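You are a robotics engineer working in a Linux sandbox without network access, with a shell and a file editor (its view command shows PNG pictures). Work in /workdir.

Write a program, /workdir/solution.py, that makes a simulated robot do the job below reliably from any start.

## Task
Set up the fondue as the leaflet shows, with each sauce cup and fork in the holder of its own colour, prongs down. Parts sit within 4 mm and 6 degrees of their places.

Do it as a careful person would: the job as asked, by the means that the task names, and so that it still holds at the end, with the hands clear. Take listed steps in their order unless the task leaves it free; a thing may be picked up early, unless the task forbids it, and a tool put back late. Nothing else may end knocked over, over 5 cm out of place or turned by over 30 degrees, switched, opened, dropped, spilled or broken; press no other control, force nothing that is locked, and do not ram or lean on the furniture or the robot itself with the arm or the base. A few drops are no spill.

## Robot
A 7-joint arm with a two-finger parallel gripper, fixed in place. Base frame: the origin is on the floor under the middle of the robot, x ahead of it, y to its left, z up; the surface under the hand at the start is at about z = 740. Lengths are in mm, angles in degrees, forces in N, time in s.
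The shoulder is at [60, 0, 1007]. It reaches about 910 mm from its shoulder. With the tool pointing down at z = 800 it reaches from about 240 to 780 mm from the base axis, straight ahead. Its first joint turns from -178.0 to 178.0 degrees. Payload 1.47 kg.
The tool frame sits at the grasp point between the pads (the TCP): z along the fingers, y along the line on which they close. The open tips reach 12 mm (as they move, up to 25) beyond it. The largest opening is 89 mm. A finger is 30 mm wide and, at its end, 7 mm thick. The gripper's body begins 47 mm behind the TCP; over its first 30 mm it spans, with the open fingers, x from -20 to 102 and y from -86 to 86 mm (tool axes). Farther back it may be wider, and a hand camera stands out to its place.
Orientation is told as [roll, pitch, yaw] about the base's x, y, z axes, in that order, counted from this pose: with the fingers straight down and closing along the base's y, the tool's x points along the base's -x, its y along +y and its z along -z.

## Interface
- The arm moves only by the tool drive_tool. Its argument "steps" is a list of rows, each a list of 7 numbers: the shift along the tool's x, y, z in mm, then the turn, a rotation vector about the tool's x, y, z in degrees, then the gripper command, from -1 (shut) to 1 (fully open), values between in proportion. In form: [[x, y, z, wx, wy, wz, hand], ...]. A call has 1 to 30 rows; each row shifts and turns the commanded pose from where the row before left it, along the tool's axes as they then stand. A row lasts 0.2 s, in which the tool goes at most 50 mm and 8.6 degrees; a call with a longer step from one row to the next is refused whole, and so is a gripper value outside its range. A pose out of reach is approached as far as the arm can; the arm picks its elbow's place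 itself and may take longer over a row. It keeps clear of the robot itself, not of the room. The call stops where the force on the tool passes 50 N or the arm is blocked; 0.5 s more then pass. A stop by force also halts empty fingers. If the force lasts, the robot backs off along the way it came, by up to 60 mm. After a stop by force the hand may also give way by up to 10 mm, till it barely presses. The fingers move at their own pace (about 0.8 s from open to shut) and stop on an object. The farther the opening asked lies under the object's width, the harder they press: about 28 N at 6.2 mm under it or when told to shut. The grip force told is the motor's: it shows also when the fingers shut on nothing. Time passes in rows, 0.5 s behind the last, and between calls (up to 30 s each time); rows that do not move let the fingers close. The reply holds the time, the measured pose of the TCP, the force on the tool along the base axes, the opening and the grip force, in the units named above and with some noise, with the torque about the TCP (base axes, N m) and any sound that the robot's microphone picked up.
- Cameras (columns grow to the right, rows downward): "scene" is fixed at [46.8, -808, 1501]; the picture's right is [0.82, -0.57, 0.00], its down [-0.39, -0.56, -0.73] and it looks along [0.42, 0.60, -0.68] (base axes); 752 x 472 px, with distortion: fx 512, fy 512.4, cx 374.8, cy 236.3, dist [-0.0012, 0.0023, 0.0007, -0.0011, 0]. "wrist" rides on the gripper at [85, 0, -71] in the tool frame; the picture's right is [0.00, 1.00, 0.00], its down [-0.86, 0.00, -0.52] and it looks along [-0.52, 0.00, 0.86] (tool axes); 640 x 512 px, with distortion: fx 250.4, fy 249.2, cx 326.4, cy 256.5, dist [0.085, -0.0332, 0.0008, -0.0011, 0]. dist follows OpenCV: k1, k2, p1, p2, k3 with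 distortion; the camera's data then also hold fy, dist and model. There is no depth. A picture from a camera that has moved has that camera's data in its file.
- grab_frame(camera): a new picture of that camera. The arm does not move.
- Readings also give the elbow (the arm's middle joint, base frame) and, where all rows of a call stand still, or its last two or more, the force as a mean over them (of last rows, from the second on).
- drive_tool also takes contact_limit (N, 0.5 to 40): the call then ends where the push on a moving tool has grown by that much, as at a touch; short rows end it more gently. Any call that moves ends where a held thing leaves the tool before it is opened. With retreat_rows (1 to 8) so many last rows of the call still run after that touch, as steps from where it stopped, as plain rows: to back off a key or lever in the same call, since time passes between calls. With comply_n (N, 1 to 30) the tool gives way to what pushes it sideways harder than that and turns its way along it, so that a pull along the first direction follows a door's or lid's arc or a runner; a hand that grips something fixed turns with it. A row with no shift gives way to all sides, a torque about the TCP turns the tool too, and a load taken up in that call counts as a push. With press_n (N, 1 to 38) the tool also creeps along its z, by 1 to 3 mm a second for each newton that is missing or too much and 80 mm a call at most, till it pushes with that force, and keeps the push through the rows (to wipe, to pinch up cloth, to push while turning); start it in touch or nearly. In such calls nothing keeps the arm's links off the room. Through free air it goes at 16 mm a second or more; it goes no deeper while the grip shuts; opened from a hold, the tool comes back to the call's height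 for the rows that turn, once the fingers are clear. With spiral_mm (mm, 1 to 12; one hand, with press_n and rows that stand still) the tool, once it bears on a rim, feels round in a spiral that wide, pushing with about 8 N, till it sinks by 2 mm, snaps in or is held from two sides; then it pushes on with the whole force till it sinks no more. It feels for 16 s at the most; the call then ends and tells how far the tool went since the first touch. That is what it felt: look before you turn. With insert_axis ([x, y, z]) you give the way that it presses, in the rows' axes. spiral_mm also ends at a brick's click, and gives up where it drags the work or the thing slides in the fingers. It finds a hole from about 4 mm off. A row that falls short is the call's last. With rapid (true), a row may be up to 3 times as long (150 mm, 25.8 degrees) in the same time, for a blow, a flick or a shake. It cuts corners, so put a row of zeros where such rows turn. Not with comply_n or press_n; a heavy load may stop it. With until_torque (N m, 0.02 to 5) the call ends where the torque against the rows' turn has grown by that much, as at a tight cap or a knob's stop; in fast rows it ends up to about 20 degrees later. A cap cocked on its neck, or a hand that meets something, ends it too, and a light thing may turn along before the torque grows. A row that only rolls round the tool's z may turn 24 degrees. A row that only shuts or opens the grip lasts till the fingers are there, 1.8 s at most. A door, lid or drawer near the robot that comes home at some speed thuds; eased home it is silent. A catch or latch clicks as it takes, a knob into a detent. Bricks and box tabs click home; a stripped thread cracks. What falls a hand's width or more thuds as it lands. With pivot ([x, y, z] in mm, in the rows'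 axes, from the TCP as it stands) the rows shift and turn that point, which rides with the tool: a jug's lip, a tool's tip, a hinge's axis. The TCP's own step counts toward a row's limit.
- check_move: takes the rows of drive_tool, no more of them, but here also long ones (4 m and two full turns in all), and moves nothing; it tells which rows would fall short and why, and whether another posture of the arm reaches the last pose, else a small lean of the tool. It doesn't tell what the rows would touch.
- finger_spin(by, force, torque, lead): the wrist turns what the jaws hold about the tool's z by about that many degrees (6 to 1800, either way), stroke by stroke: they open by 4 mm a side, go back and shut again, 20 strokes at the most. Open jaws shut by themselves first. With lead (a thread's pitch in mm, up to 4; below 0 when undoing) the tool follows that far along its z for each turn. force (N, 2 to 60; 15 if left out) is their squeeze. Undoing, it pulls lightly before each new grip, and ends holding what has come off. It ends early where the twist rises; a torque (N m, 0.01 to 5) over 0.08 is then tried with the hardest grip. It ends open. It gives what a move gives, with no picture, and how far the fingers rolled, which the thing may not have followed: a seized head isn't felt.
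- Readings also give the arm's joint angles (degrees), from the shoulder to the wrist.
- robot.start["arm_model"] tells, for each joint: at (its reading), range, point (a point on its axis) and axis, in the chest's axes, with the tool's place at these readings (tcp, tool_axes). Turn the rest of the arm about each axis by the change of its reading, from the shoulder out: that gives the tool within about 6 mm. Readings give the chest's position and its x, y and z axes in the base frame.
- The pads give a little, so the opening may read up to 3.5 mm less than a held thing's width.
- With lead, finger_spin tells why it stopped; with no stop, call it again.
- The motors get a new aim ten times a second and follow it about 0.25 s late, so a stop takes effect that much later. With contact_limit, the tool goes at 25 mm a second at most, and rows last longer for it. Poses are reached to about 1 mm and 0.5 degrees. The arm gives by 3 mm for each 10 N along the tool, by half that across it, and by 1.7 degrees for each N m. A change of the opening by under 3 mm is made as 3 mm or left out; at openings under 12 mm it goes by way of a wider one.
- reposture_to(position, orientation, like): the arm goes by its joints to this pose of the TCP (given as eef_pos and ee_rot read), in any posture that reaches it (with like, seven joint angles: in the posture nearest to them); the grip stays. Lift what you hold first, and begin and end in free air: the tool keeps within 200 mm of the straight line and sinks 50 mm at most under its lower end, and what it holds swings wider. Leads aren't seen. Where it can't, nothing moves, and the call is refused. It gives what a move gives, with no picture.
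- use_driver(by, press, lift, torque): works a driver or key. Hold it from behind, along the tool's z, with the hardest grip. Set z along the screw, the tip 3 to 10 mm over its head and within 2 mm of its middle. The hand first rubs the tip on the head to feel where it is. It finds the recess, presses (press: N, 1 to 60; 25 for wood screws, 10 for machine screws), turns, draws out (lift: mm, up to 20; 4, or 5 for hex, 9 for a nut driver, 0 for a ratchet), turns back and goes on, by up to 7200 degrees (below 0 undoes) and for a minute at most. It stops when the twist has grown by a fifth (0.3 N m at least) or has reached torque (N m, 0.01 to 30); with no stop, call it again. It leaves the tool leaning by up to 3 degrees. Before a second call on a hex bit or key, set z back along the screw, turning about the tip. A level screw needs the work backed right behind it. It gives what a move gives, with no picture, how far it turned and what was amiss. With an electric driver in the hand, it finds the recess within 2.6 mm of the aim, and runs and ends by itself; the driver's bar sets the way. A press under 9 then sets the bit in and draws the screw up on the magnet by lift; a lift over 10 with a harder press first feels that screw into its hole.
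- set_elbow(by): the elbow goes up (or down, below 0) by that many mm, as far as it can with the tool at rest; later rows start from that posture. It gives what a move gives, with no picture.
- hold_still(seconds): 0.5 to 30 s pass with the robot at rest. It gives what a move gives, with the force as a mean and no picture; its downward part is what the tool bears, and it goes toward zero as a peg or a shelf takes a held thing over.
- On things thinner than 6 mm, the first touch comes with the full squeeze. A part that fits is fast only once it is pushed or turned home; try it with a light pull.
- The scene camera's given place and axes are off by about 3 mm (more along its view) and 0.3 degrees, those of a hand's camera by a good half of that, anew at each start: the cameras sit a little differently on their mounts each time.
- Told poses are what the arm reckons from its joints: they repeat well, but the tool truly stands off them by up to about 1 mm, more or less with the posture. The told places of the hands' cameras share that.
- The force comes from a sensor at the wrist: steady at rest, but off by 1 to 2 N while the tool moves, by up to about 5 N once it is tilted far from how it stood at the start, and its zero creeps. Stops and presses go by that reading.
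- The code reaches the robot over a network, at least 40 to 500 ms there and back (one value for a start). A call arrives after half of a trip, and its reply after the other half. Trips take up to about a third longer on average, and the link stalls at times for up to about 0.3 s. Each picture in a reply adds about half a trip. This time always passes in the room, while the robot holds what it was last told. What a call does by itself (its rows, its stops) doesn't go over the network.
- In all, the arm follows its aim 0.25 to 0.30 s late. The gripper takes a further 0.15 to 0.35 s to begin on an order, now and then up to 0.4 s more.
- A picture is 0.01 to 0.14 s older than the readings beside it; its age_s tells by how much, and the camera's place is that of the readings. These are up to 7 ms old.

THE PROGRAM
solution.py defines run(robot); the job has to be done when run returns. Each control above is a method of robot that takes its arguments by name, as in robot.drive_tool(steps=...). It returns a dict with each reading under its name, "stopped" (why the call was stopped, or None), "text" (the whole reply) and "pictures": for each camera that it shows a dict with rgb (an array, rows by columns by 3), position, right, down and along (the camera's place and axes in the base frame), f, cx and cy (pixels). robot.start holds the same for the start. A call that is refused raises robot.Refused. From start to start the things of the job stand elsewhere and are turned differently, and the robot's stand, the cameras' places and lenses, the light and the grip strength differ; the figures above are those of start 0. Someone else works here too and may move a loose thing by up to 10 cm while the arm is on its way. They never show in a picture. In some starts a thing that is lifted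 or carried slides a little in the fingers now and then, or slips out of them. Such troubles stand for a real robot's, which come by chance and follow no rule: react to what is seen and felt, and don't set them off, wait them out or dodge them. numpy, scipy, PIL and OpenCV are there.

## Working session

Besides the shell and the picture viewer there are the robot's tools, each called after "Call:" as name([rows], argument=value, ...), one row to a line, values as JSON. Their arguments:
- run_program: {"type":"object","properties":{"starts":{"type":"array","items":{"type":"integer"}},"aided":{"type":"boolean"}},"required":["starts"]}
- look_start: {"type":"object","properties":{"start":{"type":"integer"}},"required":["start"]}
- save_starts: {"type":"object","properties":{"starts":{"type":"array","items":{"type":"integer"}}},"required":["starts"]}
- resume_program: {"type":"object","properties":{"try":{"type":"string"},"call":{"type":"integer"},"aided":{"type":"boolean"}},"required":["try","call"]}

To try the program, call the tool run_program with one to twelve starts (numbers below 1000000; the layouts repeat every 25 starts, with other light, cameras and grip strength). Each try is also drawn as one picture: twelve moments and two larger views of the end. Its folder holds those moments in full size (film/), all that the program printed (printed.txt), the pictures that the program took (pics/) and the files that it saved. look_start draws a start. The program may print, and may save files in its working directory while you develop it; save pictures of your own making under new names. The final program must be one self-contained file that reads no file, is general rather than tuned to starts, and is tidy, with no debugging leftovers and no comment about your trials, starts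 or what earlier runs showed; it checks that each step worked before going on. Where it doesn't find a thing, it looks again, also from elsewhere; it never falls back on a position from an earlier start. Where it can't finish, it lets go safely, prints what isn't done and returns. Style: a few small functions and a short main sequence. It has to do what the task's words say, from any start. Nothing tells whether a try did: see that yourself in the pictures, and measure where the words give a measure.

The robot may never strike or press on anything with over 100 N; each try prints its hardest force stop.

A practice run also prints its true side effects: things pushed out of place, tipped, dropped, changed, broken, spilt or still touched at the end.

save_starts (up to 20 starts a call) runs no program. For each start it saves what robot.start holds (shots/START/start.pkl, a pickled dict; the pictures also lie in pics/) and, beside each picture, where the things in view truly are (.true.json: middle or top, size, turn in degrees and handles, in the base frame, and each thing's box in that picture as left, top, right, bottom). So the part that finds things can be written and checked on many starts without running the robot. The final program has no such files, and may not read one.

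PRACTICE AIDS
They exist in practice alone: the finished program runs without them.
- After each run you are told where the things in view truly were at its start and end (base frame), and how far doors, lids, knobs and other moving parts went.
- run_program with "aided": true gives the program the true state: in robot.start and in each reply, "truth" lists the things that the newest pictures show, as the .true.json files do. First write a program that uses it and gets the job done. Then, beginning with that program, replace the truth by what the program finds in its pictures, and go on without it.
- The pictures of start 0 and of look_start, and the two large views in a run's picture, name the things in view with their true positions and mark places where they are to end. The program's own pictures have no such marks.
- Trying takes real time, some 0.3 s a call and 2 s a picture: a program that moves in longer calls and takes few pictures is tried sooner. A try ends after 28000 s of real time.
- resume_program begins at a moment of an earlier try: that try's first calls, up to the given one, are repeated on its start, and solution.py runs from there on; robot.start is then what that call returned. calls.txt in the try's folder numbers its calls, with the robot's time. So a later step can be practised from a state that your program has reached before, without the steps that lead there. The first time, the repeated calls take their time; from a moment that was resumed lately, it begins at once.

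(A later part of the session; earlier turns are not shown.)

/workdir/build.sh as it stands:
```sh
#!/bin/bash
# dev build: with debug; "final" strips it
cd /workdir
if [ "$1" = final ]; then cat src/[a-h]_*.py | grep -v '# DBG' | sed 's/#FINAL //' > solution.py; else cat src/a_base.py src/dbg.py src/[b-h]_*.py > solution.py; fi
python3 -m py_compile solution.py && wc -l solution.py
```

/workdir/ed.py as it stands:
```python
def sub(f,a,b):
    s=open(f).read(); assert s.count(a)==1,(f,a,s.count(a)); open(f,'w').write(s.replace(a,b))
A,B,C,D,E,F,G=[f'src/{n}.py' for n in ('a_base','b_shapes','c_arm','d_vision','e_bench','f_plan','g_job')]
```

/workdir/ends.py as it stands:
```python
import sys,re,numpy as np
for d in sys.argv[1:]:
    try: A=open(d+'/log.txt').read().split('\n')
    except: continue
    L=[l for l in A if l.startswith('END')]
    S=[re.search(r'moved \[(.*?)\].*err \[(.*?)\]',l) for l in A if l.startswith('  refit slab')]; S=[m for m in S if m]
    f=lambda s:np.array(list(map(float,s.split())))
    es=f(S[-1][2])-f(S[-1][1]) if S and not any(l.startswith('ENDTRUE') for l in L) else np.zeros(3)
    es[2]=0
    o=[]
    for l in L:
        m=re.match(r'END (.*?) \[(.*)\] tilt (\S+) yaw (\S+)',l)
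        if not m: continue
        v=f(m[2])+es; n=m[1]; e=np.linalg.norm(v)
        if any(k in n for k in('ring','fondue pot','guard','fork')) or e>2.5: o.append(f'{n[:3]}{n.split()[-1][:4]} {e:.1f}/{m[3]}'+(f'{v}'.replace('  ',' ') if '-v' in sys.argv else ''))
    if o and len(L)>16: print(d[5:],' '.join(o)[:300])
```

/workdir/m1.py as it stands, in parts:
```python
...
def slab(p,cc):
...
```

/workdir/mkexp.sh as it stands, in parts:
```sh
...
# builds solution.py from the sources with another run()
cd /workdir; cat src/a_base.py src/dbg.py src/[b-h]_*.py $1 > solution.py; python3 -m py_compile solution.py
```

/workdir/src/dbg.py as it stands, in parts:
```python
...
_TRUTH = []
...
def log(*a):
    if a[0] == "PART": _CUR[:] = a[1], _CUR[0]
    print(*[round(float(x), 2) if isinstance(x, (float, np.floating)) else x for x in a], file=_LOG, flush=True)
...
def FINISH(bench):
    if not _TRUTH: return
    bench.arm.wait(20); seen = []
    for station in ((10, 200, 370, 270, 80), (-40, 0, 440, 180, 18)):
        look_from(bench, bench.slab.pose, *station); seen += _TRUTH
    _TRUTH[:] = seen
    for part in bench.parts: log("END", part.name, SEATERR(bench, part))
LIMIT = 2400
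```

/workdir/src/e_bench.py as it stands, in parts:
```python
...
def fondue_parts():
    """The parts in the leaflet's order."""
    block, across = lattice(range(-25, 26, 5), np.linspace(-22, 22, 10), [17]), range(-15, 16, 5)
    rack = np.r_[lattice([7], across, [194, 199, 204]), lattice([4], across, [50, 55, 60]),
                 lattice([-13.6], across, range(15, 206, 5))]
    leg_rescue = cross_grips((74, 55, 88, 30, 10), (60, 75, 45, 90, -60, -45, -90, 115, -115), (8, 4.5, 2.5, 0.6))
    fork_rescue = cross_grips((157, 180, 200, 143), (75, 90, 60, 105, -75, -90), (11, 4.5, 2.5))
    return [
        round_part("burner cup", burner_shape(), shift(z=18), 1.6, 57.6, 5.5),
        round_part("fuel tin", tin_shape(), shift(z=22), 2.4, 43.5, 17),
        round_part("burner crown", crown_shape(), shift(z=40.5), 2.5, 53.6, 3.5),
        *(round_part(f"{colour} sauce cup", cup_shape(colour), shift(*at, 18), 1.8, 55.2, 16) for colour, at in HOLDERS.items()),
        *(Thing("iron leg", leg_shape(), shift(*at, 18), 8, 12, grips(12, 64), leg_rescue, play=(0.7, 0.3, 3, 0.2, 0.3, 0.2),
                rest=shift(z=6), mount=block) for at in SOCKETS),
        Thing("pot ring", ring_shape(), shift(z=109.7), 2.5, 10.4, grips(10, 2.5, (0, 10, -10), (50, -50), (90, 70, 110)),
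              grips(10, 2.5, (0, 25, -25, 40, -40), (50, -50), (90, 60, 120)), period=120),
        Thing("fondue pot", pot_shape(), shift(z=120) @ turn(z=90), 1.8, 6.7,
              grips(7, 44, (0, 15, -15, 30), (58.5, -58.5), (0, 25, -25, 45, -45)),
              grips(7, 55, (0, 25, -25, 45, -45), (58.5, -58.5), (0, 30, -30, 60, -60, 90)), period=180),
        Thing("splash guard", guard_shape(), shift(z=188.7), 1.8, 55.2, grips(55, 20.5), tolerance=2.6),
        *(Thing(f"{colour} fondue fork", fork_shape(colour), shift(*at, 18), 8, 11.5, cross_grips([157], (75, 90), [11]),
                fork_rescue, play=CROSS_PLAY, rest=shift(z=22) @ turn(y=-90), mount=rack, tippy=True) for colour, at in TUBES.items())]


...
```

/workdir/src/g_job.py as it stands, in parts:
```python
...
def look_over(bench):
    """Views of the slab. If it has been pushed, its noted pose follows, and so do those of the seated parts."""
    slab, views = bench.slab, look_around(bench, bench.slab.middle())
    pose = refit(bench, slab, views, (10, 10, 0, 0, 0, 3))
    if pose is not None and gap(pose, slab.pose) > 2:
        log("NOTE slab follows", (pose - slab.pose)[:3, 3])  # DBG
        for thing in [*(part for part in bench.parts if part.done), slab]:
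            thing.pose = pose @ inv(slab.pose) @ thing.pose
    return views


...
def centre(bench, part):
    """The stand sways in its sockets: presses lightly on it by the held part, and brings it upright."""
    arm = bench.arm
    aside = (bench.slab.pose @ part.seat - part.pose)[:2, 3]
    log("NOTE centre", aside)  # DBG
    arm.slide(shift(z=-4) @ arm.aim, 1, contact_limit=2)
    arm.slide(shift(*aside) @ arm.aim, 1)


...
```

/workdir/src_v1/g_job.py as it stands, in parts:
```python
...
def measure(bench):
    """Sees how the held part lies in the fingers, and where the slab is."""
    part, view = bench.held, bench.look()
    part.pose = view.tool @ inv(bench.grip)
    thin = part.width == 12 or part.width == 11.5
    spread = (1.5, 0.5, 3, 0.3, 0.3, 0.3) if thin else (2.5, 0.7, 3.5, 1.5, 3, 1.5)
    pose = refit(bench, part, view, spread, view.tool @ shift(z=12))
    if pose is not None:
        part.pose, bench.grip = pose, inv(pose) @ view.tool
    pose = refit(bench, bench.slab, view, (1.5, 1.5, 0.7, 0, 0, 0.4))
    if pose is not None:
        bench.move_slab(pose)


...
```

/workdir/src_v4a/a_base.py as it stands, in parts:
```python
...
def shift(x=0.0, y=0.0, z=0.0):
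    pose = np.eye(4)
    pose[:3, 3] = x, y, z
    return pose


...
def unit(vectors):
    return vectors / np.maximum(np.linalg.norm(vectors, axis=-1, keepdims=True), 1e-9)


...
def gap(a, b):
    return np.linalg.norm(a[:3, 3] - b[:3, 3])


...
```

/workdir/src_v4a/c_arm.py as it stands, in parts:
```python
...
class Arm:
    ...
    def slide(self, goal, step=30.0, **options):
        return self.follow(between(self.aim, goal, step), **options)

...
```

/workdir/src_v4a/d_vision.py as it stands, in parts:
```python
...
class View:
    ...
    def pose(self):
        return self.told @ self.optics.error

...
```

```bash
cd /workdir && python3 - <<'EOF'
from ed import *
sub(G,'''    """The stand sways in its sockets: presses lightly on it by the held part, and brings it upright."""
    arm = bench.arm
    aside = (bench.slab.pose @ part.seat - part.pose)[:2, 3]
    log("NOTE centre", aside)  # DBG
    arm.slide(shift(z=-4) @ arm.aim, 1, contact_limit=2)
    arm.slide(shift(*aside) @ arm.aim, 1)
''','''    """The stand may sway in its sockets: pushes the pot back by the held guard, and on by as much as the stand gives."""
    aside = (bench.slab.pose @ part.seat - part.pose)[:2, 3]
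    log("NOTE centre", aside)  # DBG
    bench.arm.slide(shift(*aside + 3.5 * unit(aside)) @ bench.arm.aim, 1, contact_limit=5)
    part.tolerance += 0.4
''')
sub(E,'tolerance=2.6),','tolerance=2.8),')
sub(G,'''    if pose is not None and gap(pose, slab.pose) > 2:
        log("NOTE slab follows", (pose - slab.pose)[:3, 3])  # DBG
''','''    if pose is not None:
        log("NOTE slab follows", (pose - slab.pose)[:3, 3]) if gap(pose, slab.pose) > 2 else 0  # DBG
''')
sub('src/dbg.py','''    _TRUTH[:] = seen
''','''    _TRUTH[:] = seen
    for t in seen:
        if "slab" in t["name"]: bench.slab.pose[:2, 3] = t["centre"][:2]; log("ENDTRUE")
''')
EOF
sed -i 's/l.startswith(.END.)\]/l.startswith("END ")]/' ends.py
cat restore.py exp_end.txt > exp_a.py; ./mkexp.sh exp_a.py; grep -n "startswith" ends.py
```

```text
5:    L=[l for l in A if l.startswith("END ")]
6:    S=[re.search(r'moved \[(.*?)\].*err \[(.*?)\]',l) for l in A if l.startswith('  refit slab')]; S=[m for m in S if m]
8:    es=f(S[-1][2])-f(S[-1][1]) if S and not any(l.startswith('ENDTRUE') for l in L) else np.zeros(3)
```

Call:
resume_program(try="051_start450", call=347, aided=true)

```text
start 450: the program ran to its end; ended at 829 s after 50 calls; force stops 0; side effects: none; picture: runs/055_start450/film.png
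truly, at the start (base frame, mm): soapstone fondue slab middle [506.0, -45.0, 784.0], turned -91.0 degrees; burner cup middle [651.0, 153.0, 749.0], turned 85.0 degrees; fuel tin middle [689.0, 240.0, 756.0], turned -118.0 degrees; burner crown middle [605.0, 240.0, 748.0], turned 52.0 degrees; iron leg middle [671.0, -278.0, 798.0], turned -91.0 degrees; iron leg middle [671.0, -328.0, 798.0], turned -91.0 degrees; iron leg middle [670.0, -378.0, 798.0], turned -91.0 degrees; pot ring middle [315.0, 415.0, 748.0], turned 12.0 degrees; fondue pot middle [414.0, 222.0, 777.0], turned 9.0 degrees; splash guard middle [633.0, 452.0, 756.0], turned -34.0 degrees; green sauce cup middle [366.0, -238.0, 758.0], turned -87.0 degrees; red sauce cup middle [336.0, -362.0, 758.0], turned 55.0 degrees; blue sauce cup middle [487.0, -566.0, 758.0], turned 166.0 degrees; yellow sauce cup middle [382.0, -539.0, 758.0], turned 25.0 degrees; blue fondue fork middle [447.0, -367.0, 762.0], turned 1.0 degrees; yellow fondue fork middle [489.0, -366.0, 762.0], turned 1.0 degrees
truly, at the end (base frame, mm): soapstone fondue slab middle [506.0, -45.0, 784.0], turned -91.0 degrees; burner cup middle [507.0, -44.0, 767.0], turned 39.0 degrees; burner crown middle [507.0, -45.0, 789.0], turned 28.0 degrees; iron leg middle [471.0, -100.0, 811.0], turned -87.0 degrees; iron leg middle [474.0, 12.0, 811.0], turned -38.0 degrees; pot ring middle [500.0, -36.0, 858.0], turned 29.0 degrees; fondue pot middle [506.0, -45.0, 897.0], turned -92.0 degrees; splash guard middle [506.0, -45.0, 945.0], turned -76.0 degrees; green sauce cup middle [584.0, -125.0, 776.0], turned -37.0 degrees; red sauce cup middle [431.0, 36.0, 776.0], turned 94.0 degrees; blue sauce cup middle [587.0, 32.0, 776.0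], turned -159.0 degrees; yellow sauce cup middle [427.0, -121.0, 776.0], turned 65.0 degrees; blue fondue fork middle [627.0, -16.0, 868.0], turned -79.0 degrees; yellow fondue fork middle [480.0, -167.0, 868.0], turned 74.0 degrees; red fondue fork middle [487.0, 80.0, 868.0], turned -46.0 degrees; green fondue fork middle [628.0, -81.0, 868.0], turned 72.0 degrees
```

```bash
cd /workdir && grep -v "^   off\|predict\|route" runs/055_start450/log.txt | cut -c1-190 | head -90
```

```text
   read 0.0 [ 391.    20.4 1065.7] [0.0, 0.0, 0.0] 88.8 [  74.  -50.  -45.  125.  -33.   94. -142.]  
   read 698.1 [ 627.4  -96.  1012.4] [1.4, 0.9, -0.1] 29.3 [ -64.   65.   57.   70.   34.   96. -108.]  
PART inspect
   read 699.9 [ 627.5 -101.1 1012.7] [1.3, -0.6, -0.8] 29.5 [ -49.   54.   25.   67.   57.  108. -118.]  
  elbow [ -49.   54.   25.   67.   57.  108. -118.]
   read 704.4 [ 467.8  -22.  1010.3] [0.2, 0.6, 0.2] 29.3 [-43. -19.  29. 128.  26.  68. -90.]  
  look 1
   read 708.4 [ 478.5  -42.9 1009.5] [-0.4, 0.9, 0.0] 29.5 [-56. -34.  43. 137.  32.  54. -26.]  
  look 2
   read 710.2 [ 478.   -42.8 1009.5] [-0.3, 0.6, 0.2] 29.3 [-11. -24.   5. 139.   4.  47.  -4.]  
  elbow [-11. -24.   5. 139.   4.  47.  -4.]
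   read 713.9 [ 463.5  -61.5 1009.4] [-0.6, 0.7, 0.2] 29.3 [-29. -19.  25. 129.  -7.  63.  73.]  
  look 3
  refit slab 0.14 moved [-0.2  0.   0. ] [ 0.  0. -0.] err [ 1.1 -0.1  0. ] tilt 0.0/0
  refit yellow sauce cup 0.51 moved [ 0.6 -0.5  0.5] [-0.2  0.8 -0.1] err [ 0.3 -0.7  0.5] tilt 0.9/0
  confirm yellow sauce cup [ 0.7 -0.5  0.5] 0.85 TRUE [ 0.6  0.3 -0. ] tilt 0 yaw 67
  refit blue sauce cup 0.42 moved [-0.5  0.5  0.6] [0.2 0.8 0. ] err [ 0.6 -0.5  0.6] tilt 0.9/0
  confirm blue sauce cup [-0.6  0.5  0.6] 0.87 TRUE [-0.9  0.9 -0. ] tilt 0 yaw -157
  refit red sauce cup 0.44 moved [ 2.  -0.2  0.2] [ 0.1 -1.2 -0.1] err [ 1.6 -0.6  0.2] tilt 1.2/0
  confirm red sauce cup [ 2.  -0.1  0.2] 1.18 TRUE [ 0.   0.4 -0. ] tilt 0 yaw 96
  refit green sauce cup 0.36 moved [1.2 0.1 0.5] [0.8 0.4 0.1] err [ 0.7 -1.   0.5] tilt 0.9/0
  confirm green sauce cup [1.2 0.1 0.5] 0.88 TRUE [ 0.7  0.8 -0. ] tilt 0 yaw -35
  refit splash guard 0.52 moved [-3.8 -0.3  0.6] [-0.1 -0.2 -0.5] err [ 0.3 -0.4  0.3] tilt 0.3/0
  confirm splash guard [-3.8 -0.4  0.6] 0.26 TRUE [-4.1  0.1  0.3] tilt 0 yaw -75
NOTE doubt splash guard
  refit blue fondue fork 0.48 moved [-1.2 -0.6 -0. ] [-0.  -0.2 -0.1] err [ 1.2 -0.7 -0. ] tilt 0.2/0
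  confirm blue fondue fork [-1.2 -0.7 -0. ] 0.16 TRUE [-2.8  0.  -0. ] tilt 0 yaw -77
  refit yellow fondue fork 0.19 moved [-1.   2.2  0. ] [ 0.5 -0.2  0. ] err [ 0.2 -0.1  0. ] tilt 0.5/0
  confirm yellow fondue fork [-1.1  2.2  0. ] 0.51 TRUE [-1.7  1.5 -0. ] tilt 0 yaw 76
  refit red fondue fork 0.17 moved [-0.3  0.6 -0.4] [-0.1 -0.1 -0.3] err [ 1.3  0.3 -0.4] tilt 0.1/0
  confirm red fondue fork [-0.3  0.6 -0.4] 0.14 TRUE [-1.9  0.4 -0. ] tilt 0 yaw -44
  refit green fondue fork 0.45 moved [-0.2 -1.1  0.2] [-0.2  0.6 -0.1] err [ 0.8 -1.1  0.2] tilt 0.6/1
  confirm green fondue fork [-0.2 -1.1  0.2] 0.63 TRUE [ 0.1  0.2 -0. ] tilt 1 yaw 74
PART splash guard
   read 719.1 [ 463.5  -61.5 1009.4] [-0.6, 0.6, 0.1] 29.3 [-29. -19.  25. 129.  -7.  63.  73.]  
   read 725.3 [ 467.4  -21.3 1010.9] [-0.2, 0.7, -0.1] 29.3 [ 13. -18. -21. 129.   9.  64. -76.]  
  look 4
  stand 725.3 ('fon', 502.0, -45.0, 0) ('spl', 503.0, -45.0, 0) ('blu', 627.0, -16.0, 0) ('yel', 480.0, -167.0, 0) ('red', 487.0, 80.0, 0) ('gre', 628.0, -81.0, 1)
   read 729.3 [ 478.3  -43.3 1010.6] [-0.3, 1.0, 0.1] 29.5 [ -4. -24.  -2. 139.  -0.  47.  -0.]  
  look 5
  stand 729.3 ('fon', 502.0, -45.0, 0) ('spl', 503.0, -45.0, 0) ('blu', 627.0, -16.0, 0) ('yel', 480.0, -167.0, 0) ('red', 487.0, 80.0, 0) ('gre', 628.0, -81.0, 1)
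   read 733.2 [ 463.5  -60.1 1009.7] [-0.6, 0.8, -0.1] 29.5 [-21. -18.  18. 129. -10.  63.  75.]  
  look 6
  stand 733.2 ('fon', 502.0, -45.0, 0) ('spl', 503.0, -45.0, 0) ('blu', 627.0, -16.0, 0) ('yel', 480.0, -167.0, 0) ('red', 487.0, 80.0, 0) ('gre', 628.0, -81.0, 1)
  refit slab 0.17 moved [0.1 0.1 0. ] [0. 0. 0.] err [1.2 0.  0. ] tilt 0.0/0
   read 737.1 [ 463.5  -60.  1009.8] [-0.4, 0.7, -0.1] 88.3 [-21. -18.  18. 129. -10.  63.  75.]  
   read 743.3 [ 463.5  -22.3 1060.4] [-0.1, 0.6, -0.2] 88.3 [ 12. -20. -20. 122.   8.  71. -74.]  
  look 7
  stand 743.3 ('fon', 502.0, -45.0, 0) ('spl', 503.0, -45.0, 0) ('blu', 627.0, -16.0, 0) ('yel', 480.0, -167.0, 0) ('red', 487.0, 80.0, 0) ('gre', 628.0, -81.0, 1)
   read 747.2 [ 474.3  -43.1 1057.4] [-0.3, 0.8, 0.0] 88.3 [ -4. -26.  -2. 133.  -0.  56.  -1.]  
  look 8
  stand 747.2 ('fon', 502.0, -45.0, 0) ('spl', 503.0, -45.0, 0) ('blu', 627.0, -16.0, 0) ('yel', 480.0, -167.0, 0) ('red', 487.0, 80.0, 0) ('gre', 628.0, -81.0, 1)
   read 751.2 [ 459.1  -61.4 1059.7] [-0.4, 0.7, 0.0] 88.3 [-21. -20.  17. 123.  -9.  71.  73.]  
  look 9
  stand 751.2 ('fon', 502.0, -45.0, 0) ('spl', 503.0, -45.0, 0) ('blu', 627.0, -16.0, 0) ('yel', 480.0, -167.0, 0) ('red', 487.0, 80.0, 0) ('gre', 628.0, -81.0, 1)
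  spot splash guard 3 170 [0.05, 0.04, 0.08, 0.06, 0.11, 0.04, 0.09, 0.51, 0.59] err [ 0.2 -0.2 -0.4] tilt 0.4/0
   read 759.0 [468.6 -41.7 995.6] [-0.4, 0.8, 0.3] 88.3 [ -3. -27.  -3. 144.  -1.  42.   0.]  
  look 10
  stand 759.0 ('fon', 502.0, -45.0, 0) ('spl', 503.0, -45.0, 0) ('blu', 627.0, -16.0, 0) ('yel', 480.0, -167.0, 0) ('red', 487.0, 80.0, 0) ('gre', 628.0, -81.0, 1)
  ahead splash guard 1.0 0.67 err [ 0.2 -0.2 -0.4] tilt 0.4/0
  ahead bowl 0.0 0.0 
  plan splash guard 0.0 [0]
   read 760.6 [468.6 -41.7 995.7] [-0.5, 0.8, 0.4] 77.6 [ -3. -27.  -3. 144.  -2.  42.   0.]  
   read 762.8 [503.7 -44.7 998.3] [-0.5, 0.8, 0.1] 77.6 [ -2.  -6.  -3. 118.  -1.  68.  -2.]  
  look 11
  stand 762.8 ('fon', 502.0, -45.0, 0) ('spl', 503.0, -45.0, 0) ('blu', 627.0, -16.0, 0) ('yel', 480.0, -167.0, 0) ('red', 487.0, 80.0, 0)
  refit splash guard 0.29 moved [-0.1  0.3  0.4] [-0. -0.  0.] err [ 0.1  0.1 -0. ] tilt 0.4/0
   read 763.9 [503.4 -44.7 998.3] [-0.5, 0.7, 0.1] 77.6 [ -2.  -6.  -3. 118.  -1.  68.  -2.]  
   read 765.8 [503.4 -45.1 971.2] [-0.4, 0.6, 0.2] 77.6 [ -2.  -4.  -3. 121.  -1.  63.  -2.]  
   read 767.8 [503.1 -45.2 970.9] [-0.6, 0.6, 0.2] 56.0 [ -2.  -5.  -3. 121.  -1.  63.  -2.]  
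NOTE centre [4.2 0.1]
   read 770.0 [510.3 -44.5 971.2] [-2.6, 0.5, 0.8] 56.0 [ -2.  -3.  -3. 120.  -1.  64.  -2.]  
   read 771.3 [510.9 -45.3 971.2] [-0.5, 0.7, 0.2] 73.2 [ -2.  -3.  -3. 120.  -1.  64.  -2.]  
   read 772.6 [ 510.8  -44.4 1000.7] [-0.5, 0.6, 0.0] 73.2 [ -2.  -4.  -3. 116.  -1.  68.  -2.]  
  look 12
  stand 772.6 ('fon', 506.0, -45.0, 0) ('spl', 506.0, -45.0, 0) ('blu', 627.0, -16.0, 0) ('yel', 480.0, -167.0, 0) ('red', 487.0, 80.0, 0)
NOTE moved fondue pot [502.0, -45.0, 897.0] [506.0, -45.0, 897.0]
  refit splash guard 0.31 moved [-3.7 -0.4 -0.2] [ 0.1 -0.  -0. ] err [0.5 0.4 0.1] tilt 0.3/0
  confirm splash guard [-0.7  0.2  0.4] 0.34 TRUE [-1.2 -0.   0.3] tilt 0 yaw -74
PART inspect
   read 776.7 [467.4 -22.4 998.2] [-0.3, 0.7, 0.3] 73.2 [  6. -17. -15. 131.  12.  62. -79.]  
  look 13
   read 780.6 [478.2 -42.1 999.2] [-0.5, 0.9, 0.5] 73.2 [-10. -23.   4. 140.   2.  45.  -2.]  
  look 14
   read 784.6 [463.4 -60.8 999.1] [-0.8, 0.8, 0.4] 73.2 [-30. -19.  26. 131.  -7.  61.  73.]  
  look 15
  refit slab 0.12 moved [-0.2 -0.1  0. ] [0.  0.  0.1] err [ 1.  -0.1  0. ] tilt 0.0/0
  refit yellow sauce cup 0.49 moved [-0.1  0.2  0.4] [-0.1  0.1 -0.1] err [ 0.3 -0.5  0.9] tilt 0.9/0
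  confirm yellow sauce cup [ 0.6 -0.2  0.9] 0.95 TRUE [ 0.5  0.4 -0. ] tilt 0 yaw 67
  refit blue sauce cup 0.42 moved [-0.1  0.3  0.2] [0.1 0.2 0. ] err [ 0.4 -0.   0.8] tilt 1.1/0
```

```bash
cd /workdir && python3 - <<'EOF'
from ed import *
sub(G,'''    part.tolerance += 0.4
''','''    part.tolerance += 0.4  # so that a small error of the camera does not lead to endless pushes
''')
sub(G,'''"""Views of the slab. If it has been pushed, its noted pose follows, and so do those of the seated parts."""''','''"""Views of the slab. As it may have been pushed, its noted pose follows them, and so do those of the seated parts."""''')
EOF
./build.sh; rm -rf src_v4b; cp -r src src_v4b
```

```text
1505 solution.py
```

Call:
run_program(starts=[500,501,502,503,504,505,506,507,508,509], aided=true)

```text
start 500: the program ran to its end; ended at 932 s after 453 calls; force stops 0; side effects: none; picture: runs/056_start500/film.png
truly, at the start (base frame, mm): soapstone fondue slab middle [506.0, -44.0, 784.0], turned -91.0 degrees; burner cup middle [651.0, 153.0, 749.0], turned 85.0 degrees; fuel tin middle [689.0, 240.0, 756.0], turned -118.0 degrees; burner crown middle [604.0, 240.0, 748.0], turned 52.0 degrees; iron leg middle [671.0, -278.0, 798.0], turned -91.0 degrees; iron leg middle [671.0, -328.0, 798.0], turned -91.0 degrees; iron leg middle [670.0, -378.0, 798.0], turned -91.0 degrees; pot ring middle [315.0, 415.0, 748.0], turned 12.0 degrees; fondue pot middle [414.0, 222.0, 777.0], turned 9.0 degrees; splash guard middle [633.0, 452.0, 756.0], turned -34.0 degrees; green sauce cup middle [366.0, -238.0, 758.0], turned -87.0 degrees; red sauce cup middle [336.0, -362.0, 758.0], turned 55.0 degrees; blue sauce cup middle [487.0, -566.0, 758.0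], turned 166.0 degrees; yellow sauce cup middle [382.0, -539.0, 758.0], turned 25.0 degrees; blue fondue fork middle [447.0, -367.0, 762.0], turned 1.0 degrees; yellow fondue fork middle [489.0, -366.0, 762.0], turned 1.0 degrees
truly, at the end (base frame, mm): soapstone fondue slab middle [506.0, -44.0, 784.0], turned -91.0 degrees; burner cup middle [506.0, -44.0, 767.0], turned 20.0 degrees; fuel tin middle [506.0, -44.0, 778.0], turned -139.0 degrees; burner crown middle [505.0, -45.0, 789.0], turned 32.0 degrees; iron leg middle [473.0, -100.0, 811.0], turned -89.0 degrees; iron leg middle [475.0, 12.0, 810.0], turned -14.0 degrees; iron leg middle [572.0, -46.0, 810.0], turned -16.0 degrees; pot ring middle [502.0, -35.0, 857.0], turned 29.0 degrees; fondue pot middle [507.0, -44.0, 896.0], turned -88.0 degrees; splash guard middle [508.0, -44.0, 944.0], turned -67.0 degrees; green sauce cup middle [582.0, -125.0, 776.0], turned -36.0 degrees; red sauce cup middle [429.0, 36.0, 776.0], turned 108.0 degrees; blue sauce cup middle [586.0, 33.0, 776.0], turned -166.0 degrees; yellow sauce cup middle [425.0, -121.0, 776.0], turned 63.0 degrees; blue fondue fork middle [627.0, -16.0, 868.0], turned -80.0 degrees; yellow fondue fork middle [483.0, -165.0, 868.0], turned 58.0 degrees
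The fondue is set up.

start 501: the program ran to its end; ended at 806 s after 447 calls; force stops 0; side effects: none; picture: runs/056_start501/film.png
truly, at the start (base frame, mm): soapstone fondue slab middle [480.0, 0.0, 784.0], turned -90.0 degrees; burner cup middle [614.0, 195.0, 749.0], turned -97.0 degrees; fuel tin middle [560.0, 380.0, 756.0], turned -1.0 degrees; burner crown middle [623.0, 304.0, 748.0], turned -51.0 degrees; iron leg middle [631.0, -225.0, 798.0], turned -70.0 degrees; iron leg middle [647.0, -272.0, 798.0], turned -70.0 degrees; iron leg middle [664.0, -319.0, 798.0], turned -70.0 degrees; pot ring middle [403.0, 506.0, 748.0], turned 32.0 degrees; fondue pot middle [409.0, 272.0, 777.0], turned -31.0 degrees; splash guard middle [695.0, 471.0, 756.0], turned 136.0 degrees; green sauce cup middle [358.0, -225.0, 758.0], turned -63.0 degrees; red sauce cup middle [644.0, -499.0, 758.0], turned 179.0 degrees; blue sauce cup middle [345.0, -318.0, 758.0], turned -76.0 degrees; yellow sauce cup middle [423.0, -493.0, 758.0], turned -82.0 degrees; blue fondue fork middle [439.0, -314.0, 762.0], turned 3.0 degrees; yellow fondue fork middle [481.0, -312.0, 762.0], turned 3.0 degrees
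truly, at the end (base frame, mm): soapstone fondue slab middle [480.0, 0.0, 784.0], turned -90.0 degrees; burner cup middle [480.0, 0.0, 767.0], turned -114.0 degrees; burner crown middle [480.0, 0.0, 789.0], turned -65.0 degrees; iron leg middle [446.0, 56.0, 811.0], turned -12.0 degrees; iron leg middle [447.0, -57.0, 810.0], turned -51.0 degrees; iron leg middle [545.0, 0.0, 810.0], turned -22.0 degrees; pot ring middle [475.0, 9.0, 858.0], turned 30.0 degrees; fondue pot middle [479.0, 0.0, 896.0], turned 90.0 degrees; splash guard middle [480.0, 0.0, 944.0], turned 95.0 degrees; green sauce cup middle [558.0, -78.0, 776.0], turned -22.0 degrees; red sauce cup middle [402.0, 78.0, 776.0], turned -123.0 degrees; blue sauce cup middle [558.0, 79.0, 776.0], turned -40.0 degrees; yellow sauce cup middle [402.0, -79.0, 776.0], turned -44.0 degrees; blue fondue fork middle [601.0, 33.0, 868.0], turned -76.0 degrees; yellow fondue fork middle [459.0, -124.0, 868.0], turned 56.0 degrees; red fondue fork middle [457.0, 124.0, 868.0], turned -33.0 degrees
The fondue is set up.

start 502: the program ran to its end; ended at 931 s after 503 calls; force stops 0; side effects: none; picture: runs/056_start502/film.png
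truly, at the start (base frame, mm): soapstone fondue slab middle [480.0, 11.0, 784.0], turned -89.0 degrees; burner cup middle [642.0, 215.0, 749.0], turned -58.0 degrees; fuel tin middle [705.0, 332.0, 756.0], turned -156.0 degrees; burner crown middle [547.0, 275.0, 748.0], turned -80.0 degrees; iron leg middle [671.0, -218.0, 798.0], turned -98.0 degrees; iron leg middle [664.0, -268.0, 798.0], turned -98.0 degrees; iron leg middle [657.0, -317.0, 798.0], turned -98.0 degrees; pot ring middle [382.0, 441.0, 748.0], turned 166.0 degrees; fondue pot middle [410.0, 271.0, 777.0], turned 2.0 degrees; splash guard middle [634.0, 467.0, 756.0], turned -32.0 degrees; green sauce cup middle [348.0, -185.0, 758.0], turned -90.0 degrees; red sauce cup middle [334.0, -299.0, 758.0], turned 47.0 degrees; blue sauce cup middle [438.0, -470.0, 758.0], turned 83.0 degrees; yellow sauce cup middle [329.0, -476.0, 758.0], turned -42.0 degrees; blue fondue fork middle [436.0, -293.0, 762.0], turned -2.0 degrees; yellow fondue fork middle [478.0, -295.0, 762.0], turned -2.0 degrees
truly, at the end (base frame, mm): soapstone fondue slab middle [480.0, 11.0, 784.0], turned -89.0 degrees; burner cup middle [481.0, 11.0, 767.0], turned -83.0 degrees; burner crown middle [481.0, 11.0, 789.0], turned -101.0 degrees; iron leg middle [447.0, 66.0, 810.0], turned -11.0 degrees; iron leg middle [448.0, -46.0, 811.0], turned -69.0 degrees; pot ring middle [475.0, 2.0, 858.0], turned 151.0 degrees; fondue pot middle [480.0, 11.0, 897.0], turned 90.0 degrees; splash guard middle [480.0, 11.0, 945.0], turned -73.0 degrees; green sauce cup middle [561.0, -66.0, 776.0], turned -42.0 degrees; red sauce cup middle [401.0, 88.0, 776.0], turned 112.0 degrees; blue sauce cup middle [558.0, 90.0, 776.0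], turned 128.0 degrees; yellow sauce cup middle [404.0, -70.0, 776.0], turned -4.0 degrees; blue fondue fork middle [601.0, 45.0, 868.0], turned -101.0 degrees; yellow fondue fork middle [460.0, -113.0, 868.0], turned 63.0 degrees; red fondue fork middle [455.0, 134.0, 868.0], turned -42.0 degrees; green fondue fork middle [603.0, -21.0, 868.0], turned 77.0 degrees
blue fondue fork: the blue fondue fork is not in the fingers
The fondue is set up.

start 503: the program ran to its end; ended at 914 s after 454 calls; force stops 0; side effects: none; picture: runs/056_start503/film.png
truly, at the start (base frame, mm): soapstone fondue slab middle [480.0, 0.0, 784.0], turned -90.0 degrees; burner cup middle [634.0, 196.0, 749.0], turned -88.0 degrees; fuel tin middle [681.0, 305.0, 756.0], turned 71.0 degrees; burner crown middle [513.0, 263.0, 748.0], turned -100.0 degrees; iron leg middle [647.0, -208.0, 798.0], turned -104.0 degrees; iron leg middle [635.0, -256.0, 798.0], turned -104.0 degrees; iron leg middle [623.0, -305.0, 798.0], turned -104.0 degrees; pot ring middle [327.0, 445.0, 748.0], turned 161.0 degrees; fondue pot middle [371.0, 265.0, 777.0], turned 0.0 degrees; splash guard middle [556.0, 384.0, 756.0], turned 79.0 degrees; green sauce cup middle [323.0, -194.0, 758.0], turned -93.0 degrees; red sauce cup middle [325.0, -402.0, 758.0], turned -62.0 degrees; blue sauce cup middle [419.0, -485.0, 758.0], turned 86.0 degrees; yellow sauce cup middle [319.0, -500.0, 758.0], turned -116.0 degrees; blue fondue fork middle [421.0, -284.0, 762.0], turned -6.0 degrees; yellow fondue fork middle [463.0, -289.0, 762.0], turned -6.0 degrees
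truly, at the end (base frame, mm): soapstone fondue slab middle [480.0, 0.0, 784.0], turned -90.0 degrees; burner cup middle [479.0, 1.0, 767.0], turned -102.0 degrees; burner crown middle [480.0, 0.0, 789.0], turned -128.0 degrees; iron leg middle [545.0, 0.0, 810.0], turned -13.0 degrees; iron leg middle [448.0, -56.0, 810.0], turned -75.0 degrees; iron leg middle [448.0, 56.0, 811.0], turned -10.0 degrees; pot ring middle [475.0, -9.0, 857.0], turned 150.0 degrees; fondue pot middle [480.0, -1.0, 896.0], turned 89.0 degrees; splash guard middle [480.0, -1.0, 944.0], turned 49.0 degrees; green sauce cup middle [558.0, -78.0, 776.0], turned -28.0 degrees; red sauce cup middle [401.0, 79.0, 776.0], turned -2.0 degrees; blue sauce cup middle [558.0, 79.0, 776.0], turned 121.0 degrees; yellow sauce cup middle [401.0, -78.0, 776.0], turned -75.0 degrees; blue fondue fork middle [601.0, 33.0, 868.0], turned -79.0 degrees; yellow fondue fork middle [457.0, -123.0, 868.0], turned 86.0 degrees; red fondue fork middle [457.0, 124.0, 868.0], turned -45.0 degrees
The fondue is set up.

start 504: the program ran to its end; ended at 817 s after 428 calls; force stops 0; side effects: none; picture: runs/056_start504/film.png
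truly, at the start (base frame, mm): soapstone fondue slab middle [370.0, 379.0, 784.0], turned -46.0 degrees; burner cup middle [300.0, 660.0, 749.0], turned -41.0 degrees; fuel tin middle [33.0, 576.0, 756.0], turned -90.0 degrees; burner crown middle [413.0, 726.0, 748.0], turned 145.0 degrees; iron leg middle [662.0, 347.0, 798.0], turned -52.0 degrees; iron leg middle [692.0, 307.0, 798.0], turned -52.0 degrees; iron leg middle [723.0, 268.0, 798.0], turned -52.0 degrees; pot ring middle [-52.0, 675.0, 748.0], turned 27.0 degrees; fondue pot middle [134.0, 498.0, 777.0], turned 45.0 degrees; splash guard middle [143.0, 716.0, 756.0], turned 130.0 degrees; green sauce cup middle [415.0, 147.0, 758.0], turned -39.0 degrees; red sauce cup middle [465.0, 62.0, 758.0], turned -46.0 degrees; blue sauce cup middle [735.0, 42.0, 758.0], turned 19.0 degrees; yellow sauce cup middle [541.0, 12.0, 758.0], turned -3.0 degrees; blue fondue fork middle [557.0, 133.0, 762.0], turned 34.0 degrees; yellow fondue fork middle [592.0, 157.0, 762.0], turned 34.0 degrees
truly, at the end (base frame, mm): soapstone fondue slab middle [370.0, 379.0, 784.0], turned -46.0 degrees; burner cup middle [369.0, 379.0, 767.0], turned -55.0 degrees; burner crown middle [370.0, 377.0, 789.0], turned 157.0 degrees; iron leg middle [386.0, 316.0, 810.0], turned -38.0 degrees; iron leg middle [307.0, 397.0, 810.0], turned 24.0 degrees; pot ring middle [360.0, 382.0, 857.0], turned 74.0 degrees; fondue pot middle [370.0, 380.0, 896.0], turned 134.0 degrees; splash guard middle [370.0, 380.0, 944.0], turned 100.0 degrees; green sauce cup middle [480.0, 378.0, 776.0], turned -6.0 degrees; red sauce cup middle [259.0, 382.0, 776.0], turned 20.0 degrees; blue sauce cup middle [371.0, 490.0, 776.0], turned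 45.0 degrees; yellow sauce cup middle [368.0, 268.0, 776.0], turned 18.0 degrees; blue fondue fork middle [434.0, 487.0, 868.0], turned -20.0 degrees; yellow fondue fork middle [440.0, 276.0, 868.0], turned 106.0 degrees; red fondue fork middle [268.0, 453.0, 868.0], turned 10.0 degrees; green fondue fork middle [481.0, 440.0, 868.0], turned 119.0 degrees
The fondue is set up.

start 505: the program ran to its end; ended at 928 s after 437 calls; force stops 0; side effects: none; picture: runs/056_start505/film.png
truly, at the start (base frame, mm): soapstone fondue slab middle [525.0, -89.0, 784.0], turned -93.0 degrees; burner cup middle [684.0, 121.0, 749.0], turned 110.0 degrees; fuel tin middle [680.0, 228.0, 756.0], turned -33.0 degrees; burner crown middle [532.0, 135.0, 748.0], turned 152.0 degrees; iron leg middle [644.0, -293.0, 798.0], turned -80.0 degrees; iron leg middle [653.0, -342.0, 798.0], turned -80.0 degrees; iron leg middle [662.0, -391.0, 798.0], turned -80.0 degrees; pot ring middle [409.0, 372.0, 748.0], turned 146.0 degrees; fondue pot middle [375.0, 173.0, 777.0], turned 0.0 degrees; splash guard middle [700.0, 397.0, 756.0], turned 11.0 degrees; green sauce cup middle [328.0, -269.0, 758.0], turned -95.0 degrees; red sauce cup middle [359.0, -380.0, 758.0], turned -101.0 degrees; blue sauce cup middle [349.0, -461.0, 758.0], turned -76.0 degrees; yellow sauce cup middle [389.0, -572.0, 758.0], turned 80.0 degrees; blue fondue fork middle [425.0, -415.0, 762.0], turned 2.0 degrees; yellow fondue fork middle [467.0, -414.0, 762.0], turned 2.0 degrees
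truly, at the end (base frame, mm): soapstone fondue slab middle [525.0, -89.0, 784.0], turned -93.0 degrees; burner cup middle [526.0, -90.0, 767.0], turned 104.0 degrees; burner crown middle [526.0, -90.0, 789.0], turned 127.0 degrees; iron leg middle [494.0, -32.0, 811.0], turned -18.0 degrees; iron leg middle [489.0, -144.0, 811.0], turned -69.0 degrees; pot ring middle [519.0, -98.0, 858.0], turned 147.0 degrees; fondue pot middle [523.0, -90.0, 897.0], turned -93.0 degrees; splash guard middle [524.0, -90.0, 945.0], turned -24.0 degrees; green sauce cup middle [600.0, -172.0, 776.0], turned -48.0 degrees; red sauce cup middle [451.0, -8.0, 776.0], turned -93.0 degrees; blue sauce cup middle [606.0, -14.0, 776.0], turned -9.0 degrees; yellow sauce cup middle [444.0, -165.0, 776.0], turned 147.0 degrees; blue fondue fork middle [649.0, -62.0, 868.0], turned -80.0 degrees; yellow fondue fork middle [497.0, -212.0, 868.0], turned 53.0 degrees; red fondue fork middle [508.0, 36.0, 868.0], turned -36.0 degrees; green fondue fork middle [646.0, -127.0, 868.0], turned 74.0 degrees
The fondue is set up.

start 506: the program ran to its end; ended at 987 s after 540 calls; force stops 0; side effects: none; picture: runs/056_start506/film.png
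truly, at the start (base frame, mm): soapstone fondue slab middle [500.0, -96.0, 784.0], turned -93.0 degrees; burner cup middle [614.0, 120.0, 749.0], turned -89.0 degrees; fuel tin middle [736.0, 140.0, 756.0], turned 105.0 degrees; burner crown middle [532.0, 110.0, 748.0], turned -79.0 degrees; iron leg middle [640.0, -318.0, 798.0], turned -89.0 degrees; iron leg middle [641.0, -368.0, 798.0], turned -89.0 degrees; iron leg middle [642.0, -418.0, 798.0], turned -89.0 degrees; pot ring middle [397.0, 361.0, 748.0], turned 51.0 degrees; fondue pot middle [390.0, 160.0, 777.0], turned -1.0 degrees; splash guard middle [727.0, 321.0, 756.0], turned -124.0 degrees; green sauce cup middle [342.0, -472.0, 758.0], turned -163.0 degrees; red sauce cup middle [330.0, -388.0, 758.0], turned -105.0 degrees; blue sauce cup middle [483.0, -596.0, 758.0], turned -120.0 degrees; yellow sauce cup middle [367.0, -643.0, 758.0], turned -83.0 degrees; blue fondue fork middle [429.0, -430.0, 762.0], turned 14.0 degrees; yellow fondue fork middle [470.0, -420.0, 762.0], turned 14.0 degrees
truly, at the end (base frame, mm): soapstone fondue slab middle [500.0, -96.0, 784.0], turned -93.0 degrees; burner cup middle [499.0, -96.0, 767.0], turned -94.0 degrees; burner crown middle [500.0, -96.0, 789.0], turned -31.0 degrees; iron leg middle [470.0, -38.0, 810.0], turned -11.0 degrees; iron leg middle [465.0, -151.0, 810.0], turned -73.0 degrees; pot ring middle [495.0, -87.0, 857.0], turned 27.0 degrees; fondue pot middle [498.0, -96.0, 896.0], turned -89.0 degrees; splash guard middle [498.0, -96.0, 944.0], turned -168.0 degrees; green sauce cup middle [575.0, -178.0, 776.0], turned -94.0 degrees; red sauce cup middle [425.0, -15.0, 776.0], turned -56.0 degrees; blue sauce cup middle [582.0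, -21.0, 776.0], turned -89.0 degrees; yellow sauce cup middle [417.0, -171.0, 776.0], turned -38.0 degrees; blue fondue fork middle [623.0, -69.0, 868.0], turned -78.0 degrees; yellow fondue fork middle [472.0, -218.0, 868.0], turned 54.0 degrees; red fondue fork middle [484.0, 28.0, 868.0], turned -48.0 degrees; green fondue fork middle [618.0, -133.0, 868.0], turned 74.0 degrees
yellow sauce cup: the yellow sauce cup does not go into its seat
The fondue is set up.

start 507: the program ran to its end; ended at 1013 s after 498 calls; force stops 0; side effects: none; picture: runs/056_start507/film.png
truly, at the start (base frame, mm): soapstone fondue slab middle [484.0, -137.0, 784.0], turned -95.0 degrees; burner cup middle [569.0, 196.0, 749.0], turned 97.0 degrees; fuel tin middle [561.0, 68.0, 756.0], turned -24.0 degrees; burner crown middle [677.0, 231.0, 748.0], turned 75.0 degrees; iron leg middle [677.0, -350.0, 798.0], turned -99.0 degrees; iron leg middle [669.0, -399.0, 798.0], turned -99.0 degrees; iron leg middle [661.0, -448.0, 798.0], turned -99.0 degrees; pot ring middle [380.0, 349.0, 748.0], turned 127.0 degrees; fondue pot middle [395.0, 119.0, 777.0], turned -9.0 degrees; splash guard middle [682.0, 364.0, 756.0], turned -103.0 degrees; green sauce cup middle [367.0, -345.0, 758.0], turned -74.0 degrees; red sauce cup middle [357.0, -425.0, 758.0], turned -92.0 degrees; blue sauce cup middle [351.0, -514.0, 758.0], turned -179.0 degrees; yellow sauce cup middle [374.0, -655.0, 758.0], turned 88.0 degrees; blue fondue fork middle [435.0, -465.0, 762.0], turned 0.0 degrees; yellow fondue fork middle [477.0, -465.0, 762.0], turned 0.0 degrees
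truly, at the end (base frame, mm): soapstone fondue slab middle [484.0, -137.0, 784.0], turned -95.0 degrees; burner cup middle [484.0, -136.0, 767.0], turned 70.0 degrees; fuel tin middle [484.0, -136.0, 778.0], turned -57.0 degrees; burner crown middle [485.0, -137.0, 789.0], turned 46.0 degrees; iron leg middle [456.0, -78.0, 810.0], turned -74.0 degrees; iron leg middle [549.0, -142.0, 810.0], turned -42.0 degrees; iron leg middle [447.0, -190.0, 810.0], turned -88.0 degrees; pot ring middle [478.0, -145.0, 857.0], turned 145.0 degrees; fondue pot middle [484.0, -136.0, 896.0], turned -94.0 degrees; splash guard middle [484.0, -136.0, 944.0], turned -155.0 degrees; green sauce cup middle [556.0, -221.0, 776.0], turned -21.0 degrees; red sauce cup middle [412.0, -52.0, 776.0], turned 27.0 degrees; blue sauce cup middle [569.0, -64.0, 776.0], turned -137.0 degrees; yellow sauce cup middle [399.0, -208.0, 776.0], turned 148.0 degrees; blue fondue fork middle [609.0, -115.0, 868.0], turned -81.0 degrees; yellow fondue fork middle [452.0, -259.0, 868.0], turned 70.0 degrees
yellow sauce cup: the yellow sauce cup does not go into its seat
The fondue is set up.

start 508: the program ran to its end; ended at 1002 s after 554 calls; force stops 0; side effects: none; picture: runs/056_start508/film.png
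truly, at the start (base frame, mm): soapstone fondue slab middle [478.0, -88.0, 784.0], turned -86.0 degrees; burner cup middle [679.0, 134.0, 749.0], turned -70.0 degrees; fuel tin middle [562.0, 163.0, 756.0], turned 117.0 degrees; burner crown middle [819.0, 163.0, 748.0], turned 167.0 degrees; iron leg middle [645.0, -323.0, 798.0], turned -97.0 degrees; iron leg middle [639.0, -373.0, 798.0], turned -97.0 degrees; iron leg middle [633.0, -422.0, 798.0], turned -97.0 degrees; pot ring middle [374.0, 329.0, 748.0], turned 34.0 degrees; fondue pot middle [401.0, 155.0, 777.0], turned -1.0 degrees; splash guard middle [580.0, 341.0, 756.0], turned -76.0 degrees; green sauce cup middle [348.0, -285.0, 758.0], turned -90.0 degrees; red sauce cup middle [319.0, -418.0, 758.0], turned -125.0 degrees; blue sauce cup middle [468.0, -594.0, 758.0], turned 61.0 degrees; yellow sauce cup middle [334.0, -581.0, 758.0], turned 21.0 degrees; blue fondue fork middle [426.0, -371.0, 762.0], turned -10.0 degrees; yellow fondue fork middle [467.0, -378.0, 762.0], turned -10.0 degrees
truly, at the end (base frame, mm): soapstone fondue slab middle [478.0, -87.0, 784.0], turned -86.0 degrees; burner cup middle [477.0, -88.0, 767.0], turned -82.0 degrees; burner crown middle [477.0, -89.0, 789.0], turned 159.0 degrees; iron leg middle [440.0, -33.0, 811.0], turned -16.0 degrees; iron leg middle [541.0, -83.0, 811.0], turned -49.0 degrees; pot ring middle [486.0, -86.0, 858.0], turned -86.0 degrees; fondue pot middle [477.0, -87.0, 897.0], turned -86.0 degrees; splash guard middle [477.0, -87.0, 945.0], turned -120.0 degrees; green sauce cup middle [561.0, -161.0, 776.0], turned -38.0 degrees; red sauce cup middle [395.0, -15.0, 776.0], turned -63.0 degrees; blue sauce cup middle [551.0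, -4.0, 776.0], turned 95.0 degrees; yellow sauce cup middle [405.0, -170.0, 776.0], turned 48.0 degrees; blue fondue fork middle [597.0, -50.0, 868.0], turned -76.0 degrees; yellow fondue fork middle [463.0, -213.0, 868.0], turned 81.0 degrees; red fondue fork middle [449.0, 36.0, 868.0], turned -56.0 degrees; green fondue fork middle [603.0, -113.0, 868.0], turned 62.0 degrees
green fondue fork: the green fondue fork is not in the fingers
The fondue is set up.

start 509: the program ran to its end; ended at 1121 s after 590 calls; force stops 0; side effects: none; picture: runs/056_start509/film.png
truly, at the start (base frame, mm): soapstone fondue slab middle [480.0, 0.0, 784.0], turned -90.0 degrees; burner cup middle [597.0, 206.0, 749.0], turned -77.0 degrees; fuel tin middle [699.0, 337.0, 756.0], turned -95.0 degrees; burner crown middle [576.0, 300.0, 748.0], turned 78.0 degrees; iron leg middle [662.0, -239.0, 798.0], turned -108.0 degrees; iron leg middle [646.0, -286.0, 798.0], turned -108.0 degrees; iron leg middle [631.0, -334.0, 798.0], turned -108.0 degrees; pot ring middle [401.0, 477.0, 748.0], turned -21.0 degrees; fondue pot middle [375.0, 256.0, 777.0], turned 3.0 degrees; splash guard middle [578.0, 429.0, 756.0], turned -103.0 degrees; green sauce cup middle [349.0, -222.0, 758.0], turned -98.0 degrees; red sauce cup middle [342.0, -321.0, 758.0], turned 155.0 degrees; blue sauce cup middle [443.0, -478.0, 758.0], turned -53.0 degrees; yellow sauce cup middle [326.0, -462.0, 758.0], turned -43.0 degrees; blue fondue fork middle [419.0, -304.0, 762.0], turned -5.0 degrees; yellow fondue fork middle [461.0, -307.0, 762.0], turned -5.0 degrees
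truly, at the end (base frame, mm): soapstone fondue slab middle [480.0, 0.0, 784.0], turned -90.0 degrees; burner cup middle [480.0, 1.0, 767.0], turned -132.0 degrees; burner crown middle [481.0, 1.0, 789.0], turned 46.0 degrees; iron leg middle [447.0, -57.0, 811.0], turned -83.0 degrees; iron leg middle [447.0, 56.0, 811.0], turned -12.0 degrees; pot ring middle [490.0, 0.0, 858.0], turned -90.0 degrees; fondue pot middle [479.0, 1.0, 897.0], turned 89.0 degrees; splash guard middle [479.0, 1.0, 945.0], turned -147.0 degrees; green sauce cup middle [559.0, -78.0, 776.0], turned -45.0 degrees; red sauce cup middle [401.0, 79.0, 776.0], turned -145.0 degrees; blue sauce cup middle [559.0, 79.0, 776.0], turned -14.0 degrees; yellow sauce cup middle [401.0, -79.0, 776.0], turned -5.0 degrees; blue fondue fork middle [603.0, 34.0, 868.0], turned -75.0 degrees; yellow fondue fork middle [460.0, -125.0, 868.0], turned 74.0 degrees; red fondue fork middle [456.0, 123.0, 868.0], turned -43.0 degrees; green fondue fork middle [602.0, -32.0, 868.0], turned 74.0 degrees
The fondue is set up.
```

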